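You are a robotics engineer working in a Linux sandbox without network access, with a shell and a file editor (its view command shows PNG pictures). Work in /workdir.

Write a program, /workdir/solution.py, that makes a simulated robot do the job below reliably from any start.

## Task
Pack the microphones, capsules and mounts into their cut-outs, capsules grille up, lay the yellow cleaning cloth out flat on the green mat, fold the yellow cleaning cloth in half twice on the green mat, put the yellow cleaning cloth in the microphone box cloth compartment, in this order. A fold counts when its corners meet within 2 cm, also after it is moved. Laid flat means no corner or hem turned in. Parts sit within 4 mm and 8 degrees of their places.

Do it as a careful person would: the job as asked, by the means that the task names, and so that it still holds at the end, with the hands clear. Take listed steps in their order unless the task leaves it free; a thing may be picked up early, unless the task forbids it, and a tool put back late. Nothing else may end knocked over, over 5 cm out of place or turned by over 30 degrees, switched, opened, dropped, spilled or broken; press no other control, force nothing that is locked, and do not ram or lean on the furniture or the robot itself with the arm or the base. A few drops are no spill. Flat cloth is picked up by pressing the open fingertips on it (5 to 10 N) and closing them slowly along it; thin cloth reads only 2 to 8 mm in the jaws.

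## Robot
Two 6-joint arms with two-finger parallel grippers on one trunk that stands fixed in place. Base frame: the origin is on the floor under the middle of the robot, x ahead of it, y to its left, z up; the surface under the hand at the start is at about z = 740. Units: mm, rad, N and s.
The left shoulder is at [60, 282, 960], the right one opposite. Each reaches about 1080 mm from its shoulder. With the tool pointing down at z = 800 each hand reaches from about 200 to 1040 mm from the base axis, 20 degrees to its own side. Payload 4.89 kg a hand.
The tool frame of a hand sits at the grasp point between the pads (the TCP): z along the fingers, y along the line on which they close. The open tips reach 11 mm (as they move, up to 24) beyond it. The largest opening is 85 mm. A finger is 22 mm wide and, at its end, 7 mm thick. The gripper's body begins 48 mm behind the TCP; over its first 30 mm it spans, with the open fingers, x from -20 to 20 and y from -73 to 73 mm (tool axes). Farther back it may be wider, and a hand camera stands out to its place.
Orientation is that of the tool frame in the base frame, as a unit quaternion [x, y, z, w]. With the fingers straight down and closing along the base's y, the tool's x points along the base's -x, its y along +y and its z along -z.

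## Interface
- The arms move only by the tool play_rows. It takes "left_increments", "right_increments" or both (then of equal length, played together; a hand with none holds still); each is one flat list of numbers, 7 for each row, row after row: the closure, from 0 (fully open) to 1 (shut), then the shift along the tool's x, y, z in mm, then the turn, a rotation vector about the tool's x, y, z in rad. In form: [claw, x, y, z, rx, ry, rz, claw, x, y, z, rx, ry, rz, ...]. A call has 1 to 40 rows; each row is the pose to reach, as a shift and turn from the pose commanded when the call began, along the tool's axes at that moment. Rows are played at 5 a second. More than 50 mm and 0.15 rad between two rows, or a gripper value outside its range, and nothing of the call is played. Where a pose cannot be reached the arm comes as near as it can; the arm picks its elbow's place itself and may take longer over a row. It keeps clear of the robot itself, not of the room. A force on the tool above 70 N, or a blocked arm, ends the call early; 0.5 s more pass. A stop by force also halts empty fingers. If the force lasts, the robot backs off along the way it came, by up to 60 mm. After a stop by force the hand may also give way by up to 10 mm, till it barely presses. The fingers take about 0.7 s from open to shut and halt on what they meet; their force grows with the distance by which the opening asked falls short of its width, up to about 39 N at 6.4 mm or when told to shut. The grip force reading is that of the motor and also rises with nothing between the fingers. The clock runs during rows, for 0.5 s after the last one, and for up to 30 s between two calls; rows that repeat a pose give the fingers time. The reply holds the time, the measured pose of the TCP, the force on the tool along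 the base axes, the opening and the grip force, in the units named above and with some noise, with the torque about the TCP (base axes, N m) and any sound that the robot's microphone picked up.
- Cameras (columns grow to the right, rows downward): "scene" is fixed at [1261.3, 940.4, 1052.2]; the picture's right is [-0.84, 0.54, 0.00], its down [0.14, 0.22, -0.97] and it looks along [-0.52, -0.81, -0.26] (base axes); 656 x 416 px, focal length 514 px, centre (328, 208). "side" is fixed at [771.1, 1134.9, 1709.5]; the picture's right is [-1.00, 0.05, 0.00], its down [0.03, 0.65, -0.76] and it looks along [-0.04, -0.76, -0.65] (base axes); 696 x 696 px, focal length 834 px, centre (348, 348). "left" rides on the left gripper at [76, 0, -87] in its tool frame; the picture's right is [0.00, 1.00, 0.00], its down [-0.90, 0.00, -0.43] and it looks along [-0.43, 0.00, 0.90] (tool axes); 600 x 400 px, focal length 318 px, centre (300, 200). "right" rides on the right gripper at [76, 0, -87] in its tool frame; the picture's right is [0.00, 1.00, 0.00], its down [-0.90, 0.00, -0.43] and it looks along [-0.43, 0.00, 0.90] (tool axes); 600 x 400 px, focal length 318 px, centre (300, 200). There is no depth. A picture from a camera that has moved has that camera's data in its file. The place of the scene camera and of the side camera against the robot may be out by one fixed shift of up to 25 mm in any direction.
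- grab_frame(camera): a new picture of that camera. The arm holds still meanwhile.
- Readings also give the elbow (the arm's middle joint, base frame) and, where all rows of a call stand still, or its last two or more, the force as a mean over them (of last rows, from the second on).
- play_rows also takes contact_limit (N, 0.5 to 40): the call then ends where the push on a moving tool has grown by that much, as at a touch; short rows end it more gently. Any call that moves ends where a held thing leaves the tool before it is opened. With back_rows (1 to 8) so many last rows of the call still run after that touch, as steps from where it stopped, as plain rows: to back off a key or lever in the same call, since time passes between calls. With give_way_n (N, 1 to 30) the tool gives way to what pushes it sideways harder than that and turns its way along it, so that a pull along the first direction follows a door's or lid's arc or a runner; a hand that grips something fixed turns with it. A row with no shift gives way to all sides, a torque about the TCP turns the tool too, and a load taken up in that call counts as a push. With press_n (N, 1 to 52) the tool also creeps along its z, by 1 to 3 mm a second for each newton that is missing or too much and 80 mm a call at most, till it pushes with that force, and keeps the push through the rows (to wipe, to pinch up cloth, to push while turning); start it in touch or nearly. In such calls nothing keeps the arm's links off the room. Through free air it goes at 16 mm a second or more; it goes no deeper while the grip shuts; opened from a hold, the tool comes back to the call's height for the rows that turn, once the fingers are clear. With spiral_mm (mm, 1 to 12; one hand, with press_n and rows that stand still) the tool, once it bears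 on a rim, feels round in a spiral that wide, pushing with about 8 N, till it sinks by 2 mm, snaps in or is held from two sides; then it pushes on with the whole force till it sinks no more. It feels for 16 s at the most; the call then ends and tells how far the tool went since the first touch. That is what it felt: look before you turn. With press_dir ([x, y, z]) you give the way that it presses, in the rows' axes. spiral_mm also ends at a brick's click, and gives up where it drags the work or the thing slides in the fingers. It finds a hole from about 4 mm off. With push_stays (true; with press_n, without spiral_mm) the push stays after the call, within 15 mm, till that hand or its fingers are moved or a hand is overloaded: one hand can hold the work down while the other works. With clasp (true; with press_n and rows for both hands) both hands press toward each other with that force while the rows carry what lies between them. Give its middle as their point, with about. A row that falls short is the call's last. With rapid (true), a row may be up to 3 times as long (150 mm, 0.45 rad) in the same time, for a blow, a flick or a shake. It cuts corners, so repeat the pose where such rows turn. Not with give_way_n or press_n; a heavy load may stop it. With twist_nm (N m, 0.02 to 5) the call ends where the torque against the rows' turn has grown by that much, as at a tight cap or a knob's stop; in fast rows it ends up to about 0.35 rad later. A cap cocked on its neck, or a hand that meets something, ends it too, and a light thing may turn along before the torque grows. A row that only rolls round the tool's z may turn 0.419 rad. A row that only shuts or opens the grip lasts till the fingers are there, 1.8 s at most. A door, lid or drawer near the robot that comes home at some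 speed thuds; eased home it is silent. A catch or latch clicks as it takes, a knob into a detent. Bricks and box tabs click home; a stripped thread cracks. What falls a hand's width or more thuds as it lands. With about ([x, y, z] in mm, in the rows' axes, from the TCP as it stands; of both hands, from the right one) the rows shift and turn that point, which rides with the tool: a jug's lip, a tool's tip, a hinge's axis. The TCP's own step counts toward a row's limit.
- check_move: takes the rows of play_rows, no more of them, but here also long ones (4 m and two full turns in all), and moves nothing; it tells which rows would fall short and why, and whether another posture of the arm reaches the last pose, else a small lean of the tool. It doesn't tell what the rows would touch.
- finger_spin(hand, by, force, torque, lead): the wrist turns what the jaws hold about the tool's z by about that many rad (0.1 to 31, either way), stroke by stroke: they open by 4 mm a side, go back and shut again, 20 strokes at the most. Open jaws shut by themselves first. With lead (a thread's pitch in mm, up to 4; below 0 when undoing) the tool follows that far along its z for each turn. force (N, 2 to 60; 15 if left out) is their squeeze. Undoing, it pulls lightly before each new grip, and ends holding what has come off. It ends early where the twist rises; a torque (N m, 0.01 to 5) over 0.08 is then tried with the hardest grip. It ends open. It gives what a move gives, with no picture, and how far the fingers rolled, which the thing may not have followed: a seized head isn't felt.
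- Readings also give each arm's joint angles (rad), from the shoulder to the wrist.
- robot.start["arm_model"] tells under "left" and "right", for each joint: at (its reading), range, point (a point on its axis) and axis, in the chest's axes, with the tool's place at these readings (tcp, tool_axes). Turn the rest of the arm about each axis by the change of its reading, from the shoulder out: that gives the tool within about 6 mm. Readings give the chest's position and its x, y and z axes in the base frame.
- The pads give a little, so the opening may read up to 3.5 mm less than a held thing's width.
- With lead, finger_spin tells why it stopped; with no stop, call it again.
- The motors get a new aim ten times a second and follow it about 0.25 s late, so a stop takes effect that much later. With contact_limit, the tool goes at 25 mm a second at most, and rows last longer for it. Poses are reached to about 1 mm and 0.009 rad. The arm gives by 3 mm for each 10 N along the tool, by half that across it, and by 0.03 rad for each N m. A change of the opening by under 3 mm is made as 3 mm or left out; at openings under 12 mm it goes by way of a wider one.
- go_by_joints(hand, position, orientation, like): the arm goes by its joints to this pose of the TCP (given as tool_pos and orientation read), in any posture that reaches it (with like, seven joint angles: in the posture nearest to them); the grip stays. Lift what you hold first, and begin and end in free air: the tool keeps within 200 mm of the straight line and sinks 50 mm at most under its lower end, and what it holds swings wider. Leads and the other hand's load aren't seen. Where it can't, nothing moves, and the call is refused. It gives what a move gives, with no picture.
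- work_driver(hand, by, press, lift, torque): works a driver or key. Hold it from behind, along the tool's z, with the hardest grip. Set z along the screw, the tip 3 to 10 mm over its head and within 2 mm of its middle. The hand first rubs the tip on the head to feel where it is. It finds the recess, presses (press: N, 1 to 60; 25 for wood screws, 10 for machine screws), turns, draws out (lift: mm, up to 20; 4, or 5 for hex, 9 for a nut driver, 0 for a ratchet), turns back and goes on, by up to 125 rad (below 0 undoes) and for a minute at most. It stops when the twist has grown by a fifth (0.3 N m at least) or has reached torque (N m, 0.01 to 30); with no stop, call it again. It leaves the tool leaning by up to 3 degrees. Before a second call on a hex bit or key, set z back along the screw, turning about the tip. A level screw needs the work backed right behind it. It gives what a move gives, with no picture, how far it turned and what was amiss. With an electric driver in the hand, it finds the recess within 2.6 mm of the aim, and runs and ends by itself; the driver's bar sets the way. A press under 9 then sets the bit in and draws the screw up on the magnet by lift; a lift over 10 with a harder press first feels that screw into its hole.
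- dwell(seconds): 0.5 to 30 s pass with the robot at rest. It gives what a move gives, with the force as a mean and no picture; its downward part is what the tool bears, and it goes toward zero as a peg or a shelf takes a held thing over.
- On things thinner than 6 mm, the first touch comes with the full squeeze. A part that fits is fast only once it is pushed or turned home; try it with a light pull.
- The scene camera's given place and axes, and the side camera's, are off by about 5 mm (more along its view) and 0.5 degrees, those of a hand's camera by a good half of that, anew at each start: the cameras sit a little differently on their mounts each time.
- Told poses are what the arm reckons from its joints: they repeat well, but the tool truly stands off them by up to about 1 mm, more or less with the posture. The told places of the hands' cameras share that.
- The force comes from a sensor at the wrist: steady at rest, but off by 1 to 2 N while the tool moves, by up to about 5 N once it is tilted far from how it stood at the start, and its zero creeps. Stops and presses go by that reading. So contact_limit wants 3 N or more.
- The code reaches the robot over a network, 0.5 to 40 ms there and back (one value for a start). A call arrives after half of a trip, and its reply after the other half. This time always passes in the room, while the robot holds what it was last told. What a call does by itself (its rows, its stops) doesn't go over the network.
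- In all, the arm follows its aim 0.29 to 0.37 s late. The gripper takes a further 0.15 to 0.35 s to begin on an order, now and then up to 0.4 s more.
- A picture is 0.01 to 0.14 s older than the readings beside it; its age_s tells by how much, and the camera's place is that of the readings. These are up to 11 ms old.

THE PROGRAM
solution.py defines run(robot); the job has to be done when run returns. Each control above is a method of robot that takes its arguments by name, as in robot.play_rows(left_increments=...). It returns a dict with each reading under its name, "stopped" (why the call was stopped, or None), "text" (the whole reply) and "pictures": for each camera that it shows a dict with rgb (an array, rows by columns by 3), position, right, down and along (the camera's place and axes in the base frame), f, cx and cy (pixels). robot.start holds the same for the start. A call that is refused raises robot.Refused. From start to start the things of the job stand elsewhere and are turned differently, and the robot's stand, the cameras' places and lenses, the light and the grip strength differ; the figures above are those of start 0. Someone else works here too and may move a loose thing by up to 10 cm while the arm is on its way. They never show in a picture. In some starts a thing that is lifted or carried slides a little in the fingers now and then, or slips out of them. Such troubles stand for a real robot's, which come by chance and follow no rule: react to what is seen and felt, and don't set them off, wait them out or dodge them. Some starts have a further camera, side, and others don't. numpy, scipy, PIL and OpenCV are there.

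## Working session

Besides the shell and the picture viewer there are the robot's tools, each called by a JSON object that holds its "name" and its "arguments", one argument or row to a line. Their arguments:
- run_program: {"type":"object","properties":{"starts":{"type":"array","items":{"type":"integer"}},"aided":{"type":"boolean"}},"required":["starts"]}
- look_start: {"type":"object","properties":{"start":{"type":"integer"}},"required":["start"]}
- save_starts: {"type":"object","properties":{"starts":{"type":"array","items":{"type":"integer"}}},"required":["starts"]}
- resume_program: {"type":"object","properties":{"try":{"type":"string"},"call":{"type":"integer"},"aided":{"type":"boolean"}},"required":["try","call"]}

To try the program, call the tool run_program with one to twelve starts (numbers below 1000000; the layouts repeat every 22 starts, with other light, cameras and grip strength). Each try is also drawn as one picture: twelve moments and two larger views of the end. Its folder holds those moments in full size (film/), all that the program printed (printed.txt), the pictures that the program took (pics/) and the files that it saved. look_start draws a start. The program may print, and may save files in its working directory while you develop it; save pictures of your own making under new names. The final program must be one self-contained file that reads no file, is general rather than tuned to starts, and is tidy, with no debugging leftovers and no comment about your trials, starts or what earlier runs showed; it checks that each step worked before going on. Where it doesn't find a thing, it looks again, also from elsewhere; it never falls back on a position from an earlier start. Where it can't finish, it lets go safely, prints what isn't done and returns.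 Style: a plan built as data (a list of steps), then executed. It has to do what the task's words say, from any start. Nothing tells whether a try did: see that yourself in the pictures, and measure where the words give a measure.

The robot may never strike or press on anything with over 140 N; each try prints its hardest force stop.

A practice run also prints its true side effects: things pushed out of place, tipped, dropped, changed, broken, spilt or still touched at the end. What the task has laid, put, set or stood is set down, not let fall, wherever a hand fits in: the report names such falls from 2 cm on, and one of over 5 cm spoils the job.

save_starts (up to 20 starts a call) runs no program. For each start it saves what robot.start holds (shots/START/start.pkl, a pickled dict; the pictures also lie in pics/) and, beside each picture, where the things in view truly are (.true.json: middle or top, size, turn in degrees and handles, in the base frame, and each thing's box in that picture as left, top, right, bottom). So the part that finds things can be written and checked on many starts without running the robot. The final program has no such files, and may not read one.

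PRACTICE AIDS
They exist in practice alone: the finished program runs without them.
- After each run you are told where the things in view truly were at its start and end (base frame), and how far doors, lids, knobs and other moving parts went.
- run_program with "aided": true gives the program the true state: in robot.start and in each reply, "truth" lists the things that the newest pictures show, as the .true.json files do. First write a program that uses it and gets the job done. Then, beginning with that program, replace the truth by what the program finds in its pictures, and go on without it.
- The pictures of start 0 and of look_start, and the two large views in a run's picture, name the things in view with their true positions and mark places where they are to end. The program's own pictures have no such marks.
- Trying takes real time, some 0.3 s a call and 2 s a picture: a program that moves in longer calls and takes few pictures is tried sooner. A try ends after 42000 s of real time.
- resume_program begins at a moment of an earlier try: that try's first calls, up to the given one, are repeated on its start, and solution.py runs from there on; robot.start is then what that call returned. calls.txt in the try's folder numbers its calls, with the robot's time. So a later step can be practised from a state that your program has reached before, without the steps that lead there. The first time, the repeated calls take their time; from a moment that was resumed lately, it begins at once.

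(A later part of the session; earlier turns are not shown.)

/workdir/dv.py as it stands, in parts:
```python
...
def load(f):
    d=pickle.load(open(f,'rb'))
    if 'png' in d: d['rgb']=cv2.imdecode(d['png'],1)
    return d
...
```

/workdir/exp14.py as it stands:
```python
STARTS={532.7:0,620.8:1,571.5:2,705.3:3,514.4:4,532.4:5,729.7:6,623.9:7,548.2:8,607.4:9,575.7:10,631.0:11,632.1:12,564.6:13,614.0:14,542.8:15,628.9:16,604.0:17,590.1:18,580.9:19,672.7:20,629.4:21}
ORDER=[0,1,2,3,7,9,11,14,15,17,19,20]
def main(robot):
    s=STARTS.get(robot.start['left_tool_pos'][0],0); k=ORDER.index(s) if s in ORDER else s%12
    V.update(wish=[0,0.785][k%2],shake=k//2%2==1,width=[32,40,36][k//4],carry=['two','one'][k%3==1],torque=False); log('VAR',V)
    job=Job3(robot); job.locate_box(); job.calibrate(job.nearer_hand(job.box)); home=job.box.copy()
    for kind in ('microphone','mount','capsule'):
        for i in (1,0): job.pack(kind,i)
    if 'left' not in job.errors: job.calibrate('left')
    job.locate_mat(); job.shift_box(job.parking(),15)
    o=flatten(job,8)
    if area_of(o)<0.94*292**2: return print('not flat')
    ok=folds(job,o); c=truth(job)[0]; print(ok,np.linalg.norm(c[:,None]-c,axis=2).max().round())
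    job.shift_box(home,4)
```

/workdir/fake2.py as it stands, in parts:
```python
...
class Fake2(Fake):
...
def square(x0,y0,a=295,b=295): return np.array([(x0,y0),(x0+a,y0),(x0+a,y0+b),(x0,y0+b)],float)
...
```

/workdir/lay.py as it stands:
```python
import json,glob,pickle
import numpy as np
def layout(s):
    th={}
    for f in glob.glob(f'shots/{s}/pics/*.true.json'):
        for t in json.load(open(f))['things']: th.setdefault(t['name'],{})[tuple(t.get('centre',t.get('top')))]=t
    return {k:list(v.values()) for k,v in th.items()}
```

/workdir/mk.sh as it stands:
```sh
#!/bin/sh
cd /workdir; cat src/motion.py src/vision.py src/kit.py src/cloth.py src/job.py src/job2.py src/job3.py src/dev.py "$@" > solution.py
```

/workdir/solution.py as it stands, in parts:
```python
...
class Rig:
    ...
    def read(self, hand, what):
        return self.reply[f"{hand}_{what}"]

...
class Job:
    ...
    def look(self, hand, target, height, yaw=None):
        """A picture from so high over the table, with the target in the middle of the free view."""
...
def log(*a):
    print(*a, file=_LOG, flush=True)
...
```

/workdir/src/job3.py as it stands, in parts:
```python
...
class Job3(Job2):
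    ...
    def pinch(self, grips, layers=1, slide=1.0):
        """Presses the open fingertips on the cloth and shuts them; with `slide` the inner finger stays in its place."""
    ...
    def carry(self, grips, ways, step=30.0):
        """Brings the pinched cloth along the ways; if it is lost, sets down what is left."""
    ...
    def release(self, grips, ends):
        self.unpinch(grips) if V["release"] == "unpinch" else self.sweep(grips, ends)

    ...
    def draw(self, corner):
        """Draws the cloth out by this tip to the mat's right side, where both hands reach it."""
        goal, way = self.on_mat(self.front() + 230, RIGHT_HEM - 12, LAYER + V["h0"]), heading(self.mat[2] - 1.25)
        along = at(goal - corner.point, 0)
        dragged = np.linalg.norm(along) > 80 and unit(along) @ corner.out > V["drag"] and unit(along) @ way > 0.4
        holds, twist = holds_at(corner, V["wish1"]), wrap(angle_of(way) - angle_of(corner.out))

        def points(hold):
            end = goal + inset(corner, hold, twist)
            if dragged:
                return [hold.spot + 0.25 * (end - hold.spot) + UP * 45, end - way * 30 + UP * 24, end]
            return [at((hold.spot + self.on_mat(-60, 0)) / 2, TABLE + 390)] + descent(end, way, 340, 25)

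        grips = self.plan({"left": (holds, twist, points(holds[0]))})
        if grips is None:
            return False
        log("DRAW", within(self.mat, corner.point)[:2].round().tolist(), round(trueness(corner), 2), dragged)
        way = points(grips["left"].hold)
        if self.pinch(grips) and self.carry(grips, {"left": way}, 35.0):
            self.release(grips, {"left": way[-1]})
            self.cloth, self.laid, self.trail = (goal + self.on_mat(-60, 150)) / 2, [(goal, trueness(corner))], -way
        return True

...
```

View /workdir/v/a.jpg

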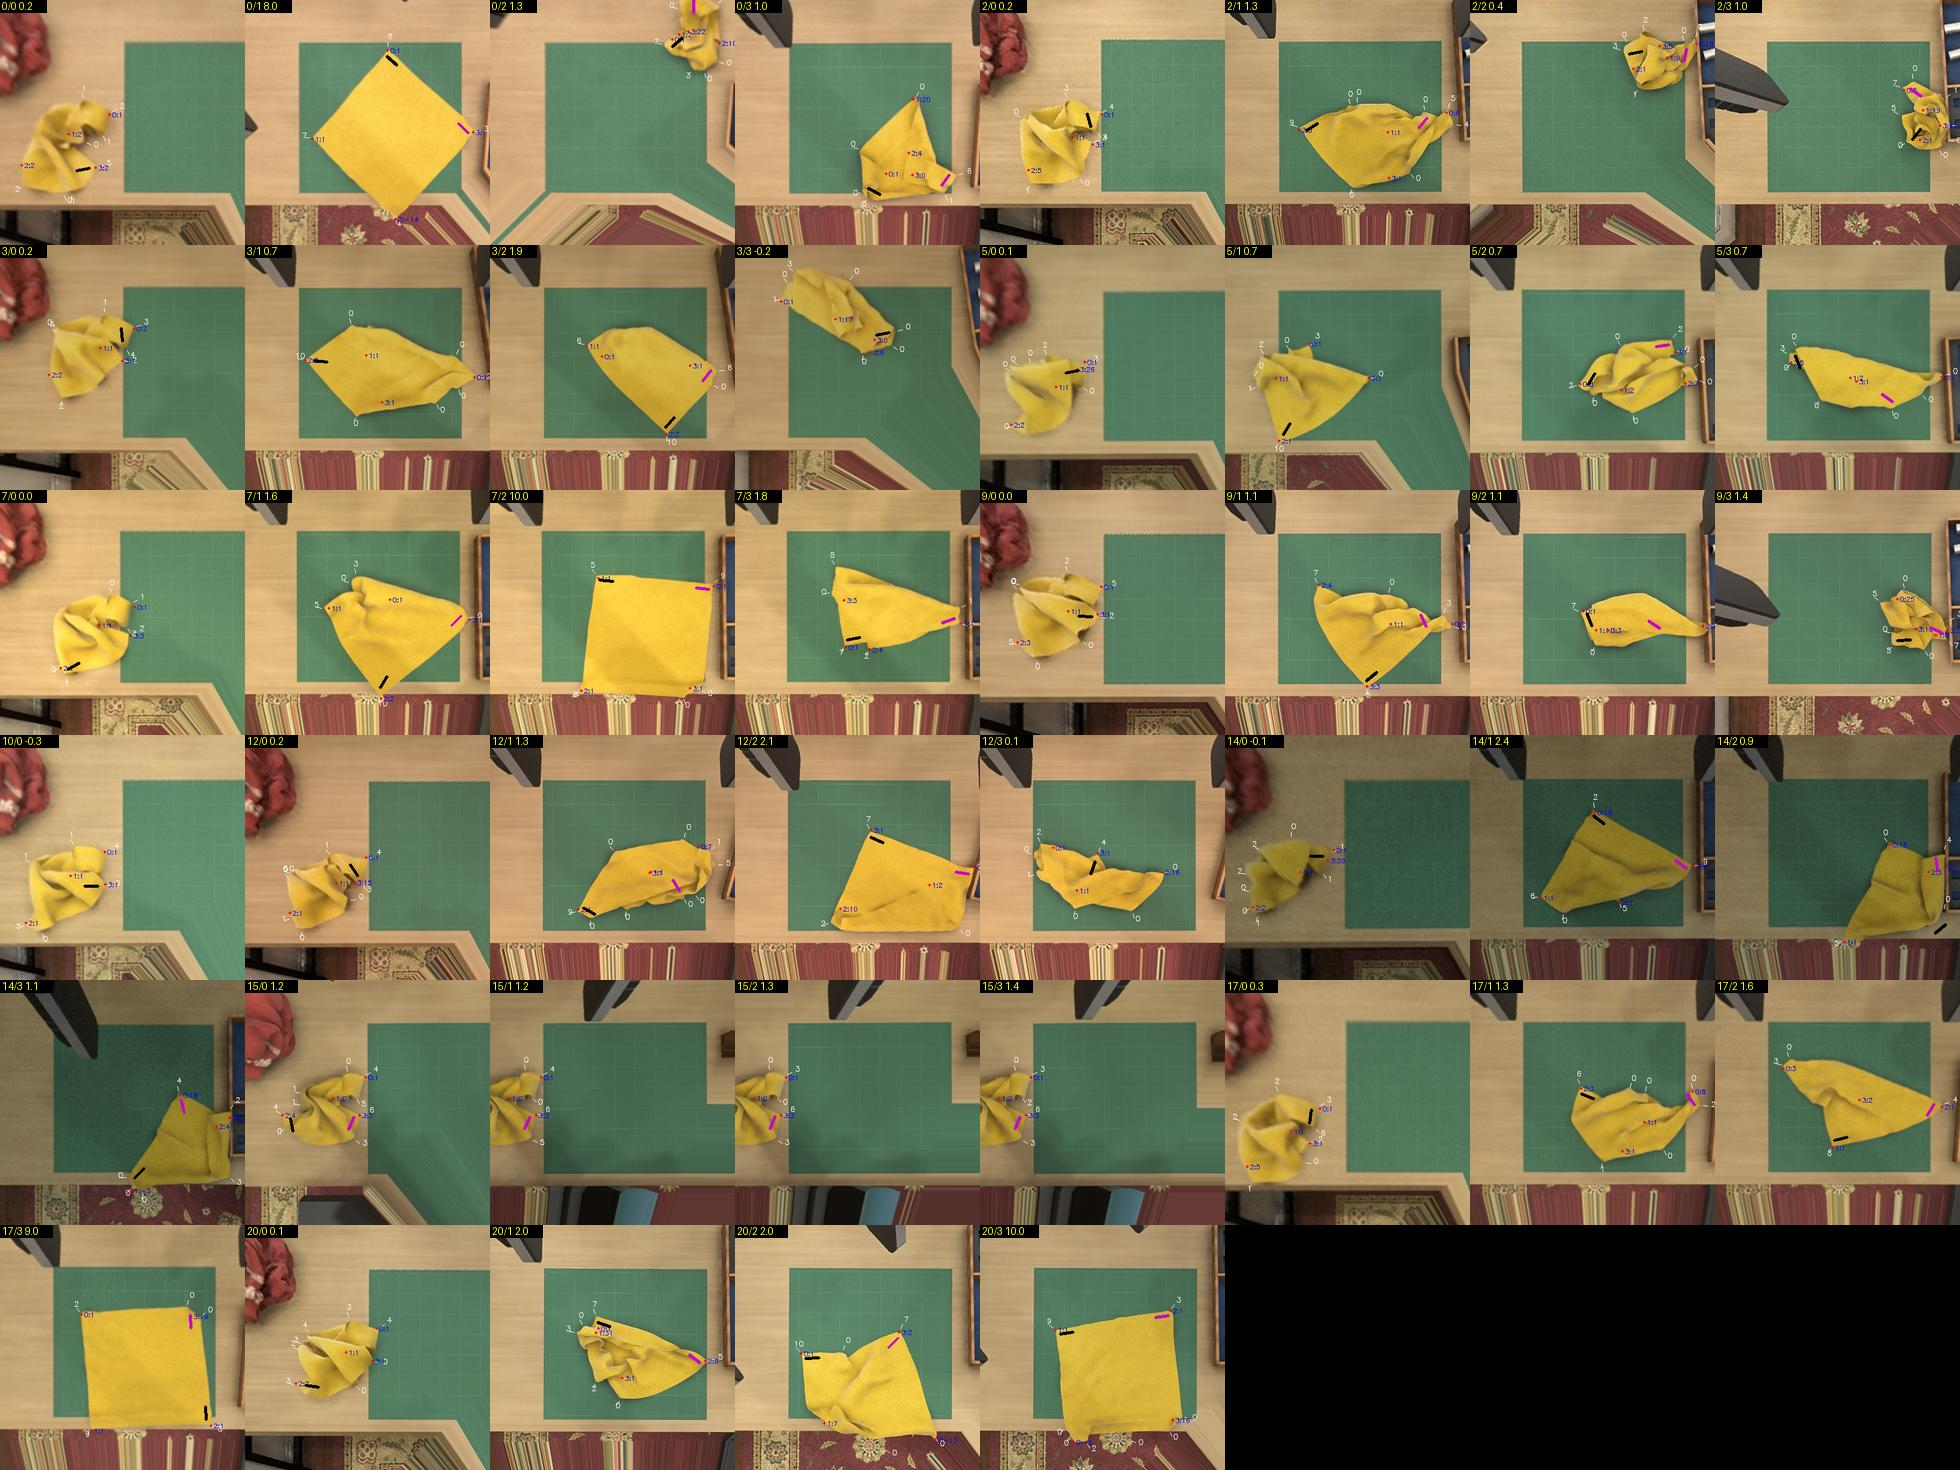

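```bash
cd /workdir; cat > fake4.py <<'E'
from fake2 import *
import time
for n in sys.argv[1:]:
    f=Fake2(int(n)); os.makedirs('/tmp/f',exist_ok=True); os.chdir('/tmp/f')
    src=open('/workdir/solution.py').read(); G={}; exec(compile(src,'/workdir/solution.py','exec'),G); J=G.get('Job3') or G['Job']
    def lb(j): j.box=f.box.copy()
    def cal(j,h): j.errors[h]=np.zeros(6)
    def insp(j,a=0): f.box=j.box; return j.look('left',j.box,340)
    J.locate_box=lb; J.calibrate=cal; J.inspect=insp; J.track_box=lambda j,p:True; J.pack=lambda j,a,b:None
    see=J.see_cloth; k=[0]; x0=-110 if n=='15' else -178
    ear=np.array([(x0+30,-194),(x0+292,-194),(x0+292,98),(x0,98),(x0,-164)],float)
    polys=[f.poly,np.array([(x0+230,-205),(x0+260,-60),(x0+200,190),(x0+60,30)],float),ear,ear,square(x0,-194,292,292),square(max(x0+150,-20)-146,-196,292,146),square(-83,-196,146,146)]
    def see2(j):
        f.poly=polys[min(k[0],6)]; k[0]+=1; return see(j)
    J.see_cloth=see2; J.holds=lambda j,h,l=1:j.arms[h].opening==0
    pr=f.play_rows
    def pr2(**kw):
        if kw.get('contact_limit')==3: kw['left_increments']=kw['left_increments'][:28]; return dict(pr(**kw),stopped='touch')
        return dict(pr(**kw),stopped=None)
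    f.play_rows=pr2
    G['run'](f); print(n,'ok',round(f.t)); os.system('grep -E "^(Trace|  File|[A-Za-z]*Error|Halt|SPREAD|DRAW|DRAPE|LOST|NOTH|SHAKE)" /tmp/f/log.txt | cut -c1-60 | sed -E "s/^(SPREAD -?1|DRAW).*/\\1/" | tr "\n" ";"; echo'); os.chdir('/workdir')
E
sed -n 1,40p fake.py; time python fake4.py 0 1 2 3 15 20
```

```text
"""Offline dry run with a kinematic fake robot whose pictures are warped from a real one: catches crashes and row limit violations."""
import sys,pickle,numpy as np,json,glob,os,runpy,cv2
from scipy.spatial.transform import Rotation as Rot
from lay import layout
import dv
class Refused(Exception): pass
class Fake:
    Refused=Refused
    def __init__(s,n,src,z):
        s.start=pickle.load(open(f'/workdir/shots/{n}/start.pkl','rb')); s.T=[t for v in layout(n).values() for t in v]; s.start['truth']=s.T; s.cur=dict(s.start); s.t=0; s.src=dv.load(src); s.z=z
    def play_rows(s,**kw):
        r=dict(s.cur); r['pictures']={}
        for h in('left','right'):
            if h+'_increments' not in kw: continue
            a=np.array(kw[h+'_increments']).reshape(-1,7); assert len(a)<=40
            p=np.array(r[h+'_tool_pos']); R=Rot.from_quat(r[h+'_orientation'])
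            z=np.vstack([np.zeros(7),a])
            assert np.linalg.norm(np.diff(z[:,1:4],axis=0),axis=1).max()<=50*(3 if kw.get('rapid') else 1),'step'
            q=Rot.from_rotvec(z[:,4:]); assert (q[:-1].inv()*q[1:]).magnitude().max()<=.15,'turn'
            r[h+'_tool_pos']=(p+R.apply(a[-1,1:4])).round(2).tolist(); r[h+'_orientation']=list((R*q[-1]).as_quat()); r[h+'_opening']=round(max(float(os.environ.get('W',16.5)),85*(1-a[-1,0])),1)
        s.t+=len(a)/5+.5; r['time']=round(s.t,1); s.cur=r; return r
    def grab_frame(s,camera):
        p=dict(s.start['pictures'][camera])
        if camera in('left','right'):
            A=Rot.from_quat(s.cur[camera+'_orientation']).as_matrix()
            p.update(position=s.cur[camera+'_tool_pos']+A@[76,0,-87],right=A[:,1],down=A@dv.unit([-.9,0,-.43]),along=A@dv.unit([-.43,0,.9]))
            p['rgb']=dv.sample(s.src['rgb'],dv.project(s.src,dv.on_level(p,np.dstack(np.meshgrid(np.arange(600),np.arange(400))),s.z)))
        return {'pictures':{camera:p},'truth':s.T,'stopped':None}
if __name__=='__main__':
    f=Fake(int(sys.argv[1]),sys.argv[2],float(sys.argv[3])); os.makedirs('/tmp/f',exist_ok=True)
    os.chdir('/tmp/f'); runpy.run_path('/workdir/solution.py')['run'](f); print('ok',f.t)
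Traceback (most recent call last):;  File "/workdir/solution.py", line 1467, in run;  File "/workdir/solution.py", line 1508, in main;  File "/workdir/solution.py", line 1027, in shift_box;Halt: the box does not come to its place;
Traceback (most recent call last):;  File "/workdir/solution.py", line 1467, in run;  File "/workdir/solution.py", line 1508, in main;  File "/workdir/solution.py", line 1027, in shift_box;Halt: the box does not come to its place;
Traceback (most recent call last):;  File "/workdir/solution.py", line 1467, in run;  File "/workdir/solution.py", line 1508, in main;  File "/workdir/solution.py", line 1027, in shift_box;Halt: the box does not come to its place;
Traceback (most recent call last):;  File "/workdir/solution.py", line 1467, in run;  File "/workdir/solution.py", line 1508, in main;  File "/workdir/solution.py", line 1027, in shift_box;Halt: the box does not come to its place;
Traceback (most recent call last):;  File "/workdir/solution.py", line 1467, in run;  File "/workdir/solution.py", line 1508, in main;  File "/workdir/solution.py", line 1027, in shift_box;Halt: the box does not come to its place;
Traceback (most recent call last):;  File "/workdir/solution.py", line 1467, in run;  File "/workdir/solution.py", line 1508, in main;  File "/workdir/solution.py", line 1027, in shift_box;Halt: the box does not come to its place;
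EXC Halt('the box does not come to its place')
0 ok 53
EXC Halt('the box does not come to its place')
1 ok 67
EXC Halt('the box does not come to its place')
2 ok 69
EXC Halt('the box does not come to its place')
3 ok 67
EXC Halt('the box does not come to its place')
15 ok 62
EXC Halt('the box does not come to its place')
20 ok 65
real	0m12.343s
user	0m12.004s
sys	0m0.581s
```

```bash
cd /workdir; sed -i "s/os.chdir('\/tmp\/f')$/os.chdir('\/tmp\/f'); os.environ['W']='4'/" fake4.py; python fake4.py 0 1 2 3 15 20 2>&1 | cut -c1-300
```

```text
DRAW;Traceback (most recent call last):;  File "/workdir/solution.py", line 1467, in run;  File "/workdir/solution.py", line 1509, in main;  File "/workdir/solution.py", line 1490, in flatten;  File "/workdir/solution.py", line 1490, in <genexpr>;  File "/workdir/solution.py", line 1256, in draw;Typ
DRAW;Traceback (most recent call last):;  File "/workdir/solution.py", line 1467, in run;  File "/workdir/solution.py", line 1509, in main;  File "/workdir/solution.py", line 1490, in flatten;  File "/workdir/solution.py", line 1490, in <genexpr>;  File "/workdir/solution.py", line 1256, in draw;Typ
DRAW;Traceback (most recent call last):;  File "/workdir/solution.py", line 1467, in run;  File "/workdir/solution.py", line 1509, in main;  File "/workdir/solution.py", line 1490, in flatten;  File "/workdir/solution.py", line 1490, in <genexpr>;  File "/workdir/solution.py", line 1256, in draw;Typ
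DRAW;Traceback (most recent call last):;  File "/workdir/solution.py", line 1467, in run;  File "/workdir/solution.py", line 1509, in main;  File "/workdir/solution.py", line 1490, in flatten;  File "/workdir/solution.py", line 1490, in <genexpr>;  File "/workdir/solution.py", line 1256, in draw;Typ
SPREAD 1;SPREAD -1;SPREAD 1;SPREAD -1;DRAPE 75 90;DRAPE 75 0;DRAPE 20 3;
DRAW;Traceback (most recent call last):;  File "/workdir/solution.py", line 1467, in run;  File "/workdir/solution.py", line 1509, in main;  File "/workdir/solution.py", line 1490, in flatten;  File "/workdir/solution.py", line 1490, in <genexpr>;  File "/workdir/solution.py", line 1256, in draw;Typ
EXC TypeError("bad operand type for unary -: 'list'")
0 ok 49
EXC TypeError("bad operand type for unary -: 'list'")
1 ok 49
EXC TypeError("bad operand type for unary -: 'list'")
2 ok 51
EXC TypeError("bad operand type for unary -: 'list'")
3 ok 51
True 224.0
15 ok 220
EXC TypeError("bad operand type for unary -: 'list'")
20 ok 53
```

```bash
cd /workdir; python - <<'E'
s=open('src/job3.py').read()
s=s.replace('''        way = points(grips["left"].hold)
        if self.pinch(grips) and self.carry(grips, {"left": way}, 35.0):
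            self.release(grips, {"left": way[-1]})''','''        course = points(grips["left"].hold)
        if self.pinch(grips) and self.carry(grips, {"left": course}, 35.0):
            self.release(grips, {"left": course[-1]})''')
open('src/job3.py','w').write(s)
E
./mk.sh exph.py exp14.py; python fake4.py 0 1 2 3 10 20 2>&1 | cut -c1-200
```

```text
DRAW;SPREAD -1;SPREAD 1;SPREAD -1;DRAPE 75 90;DRAPE 75 0;DRAPE 20 -4;
DRAW;SPREAD -1;SPREAD 1;SPREAD -1;DRAPE 35 90;DRAPE 75 0;DRAPE 20 1;
DRAW;SPREAD -1;SHAKE None;SPREAD 1;SHAKE None;SPREAD -1;SHAKE None;DRAPE 35 90;DRAPE 75 0;DRAPE 20 3;
DRAW;SPREAD -1;SHAKE None;SPREAD 1;SHAKE None;SPREAD -1;SHAKE None;DRAPE 35 90;DRAPE 75 0;DRAPE 20 8;
NOTHING;
DRAW;SPREAD -1;SHAKE None;SPREAD 1;SHAKE None;SPREAD -1;SHAKE None;DRAPE 75 90;DRAPE 75 0;DRAPE 20 1;
True 248.0
0 ok 229
True 236.0
1 ok 229
True 225.0
2 ok 248
True 238.0
3 ok 248
not flat
10 ok 33
True 239.0
20 ok 241
```

```bash
cd /workdir; python -c "
import pickle
for n in (0,22,44,1,23,45): print(n,pickle.load(open(f'shots/{n}/start.pkl','rb'))['left_tool_pos'])"
```

```text
0 [532.7, 284.9, 1035.9]
22 [664.2, 308.7, 990.0]
44 [534.0, 172.7, 981.3]
1 [620.8, 296.0, 1030.6]
23 [554.4, 261.0, 1072.2]
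45 [715.2, 326.5, 1012.2]
```

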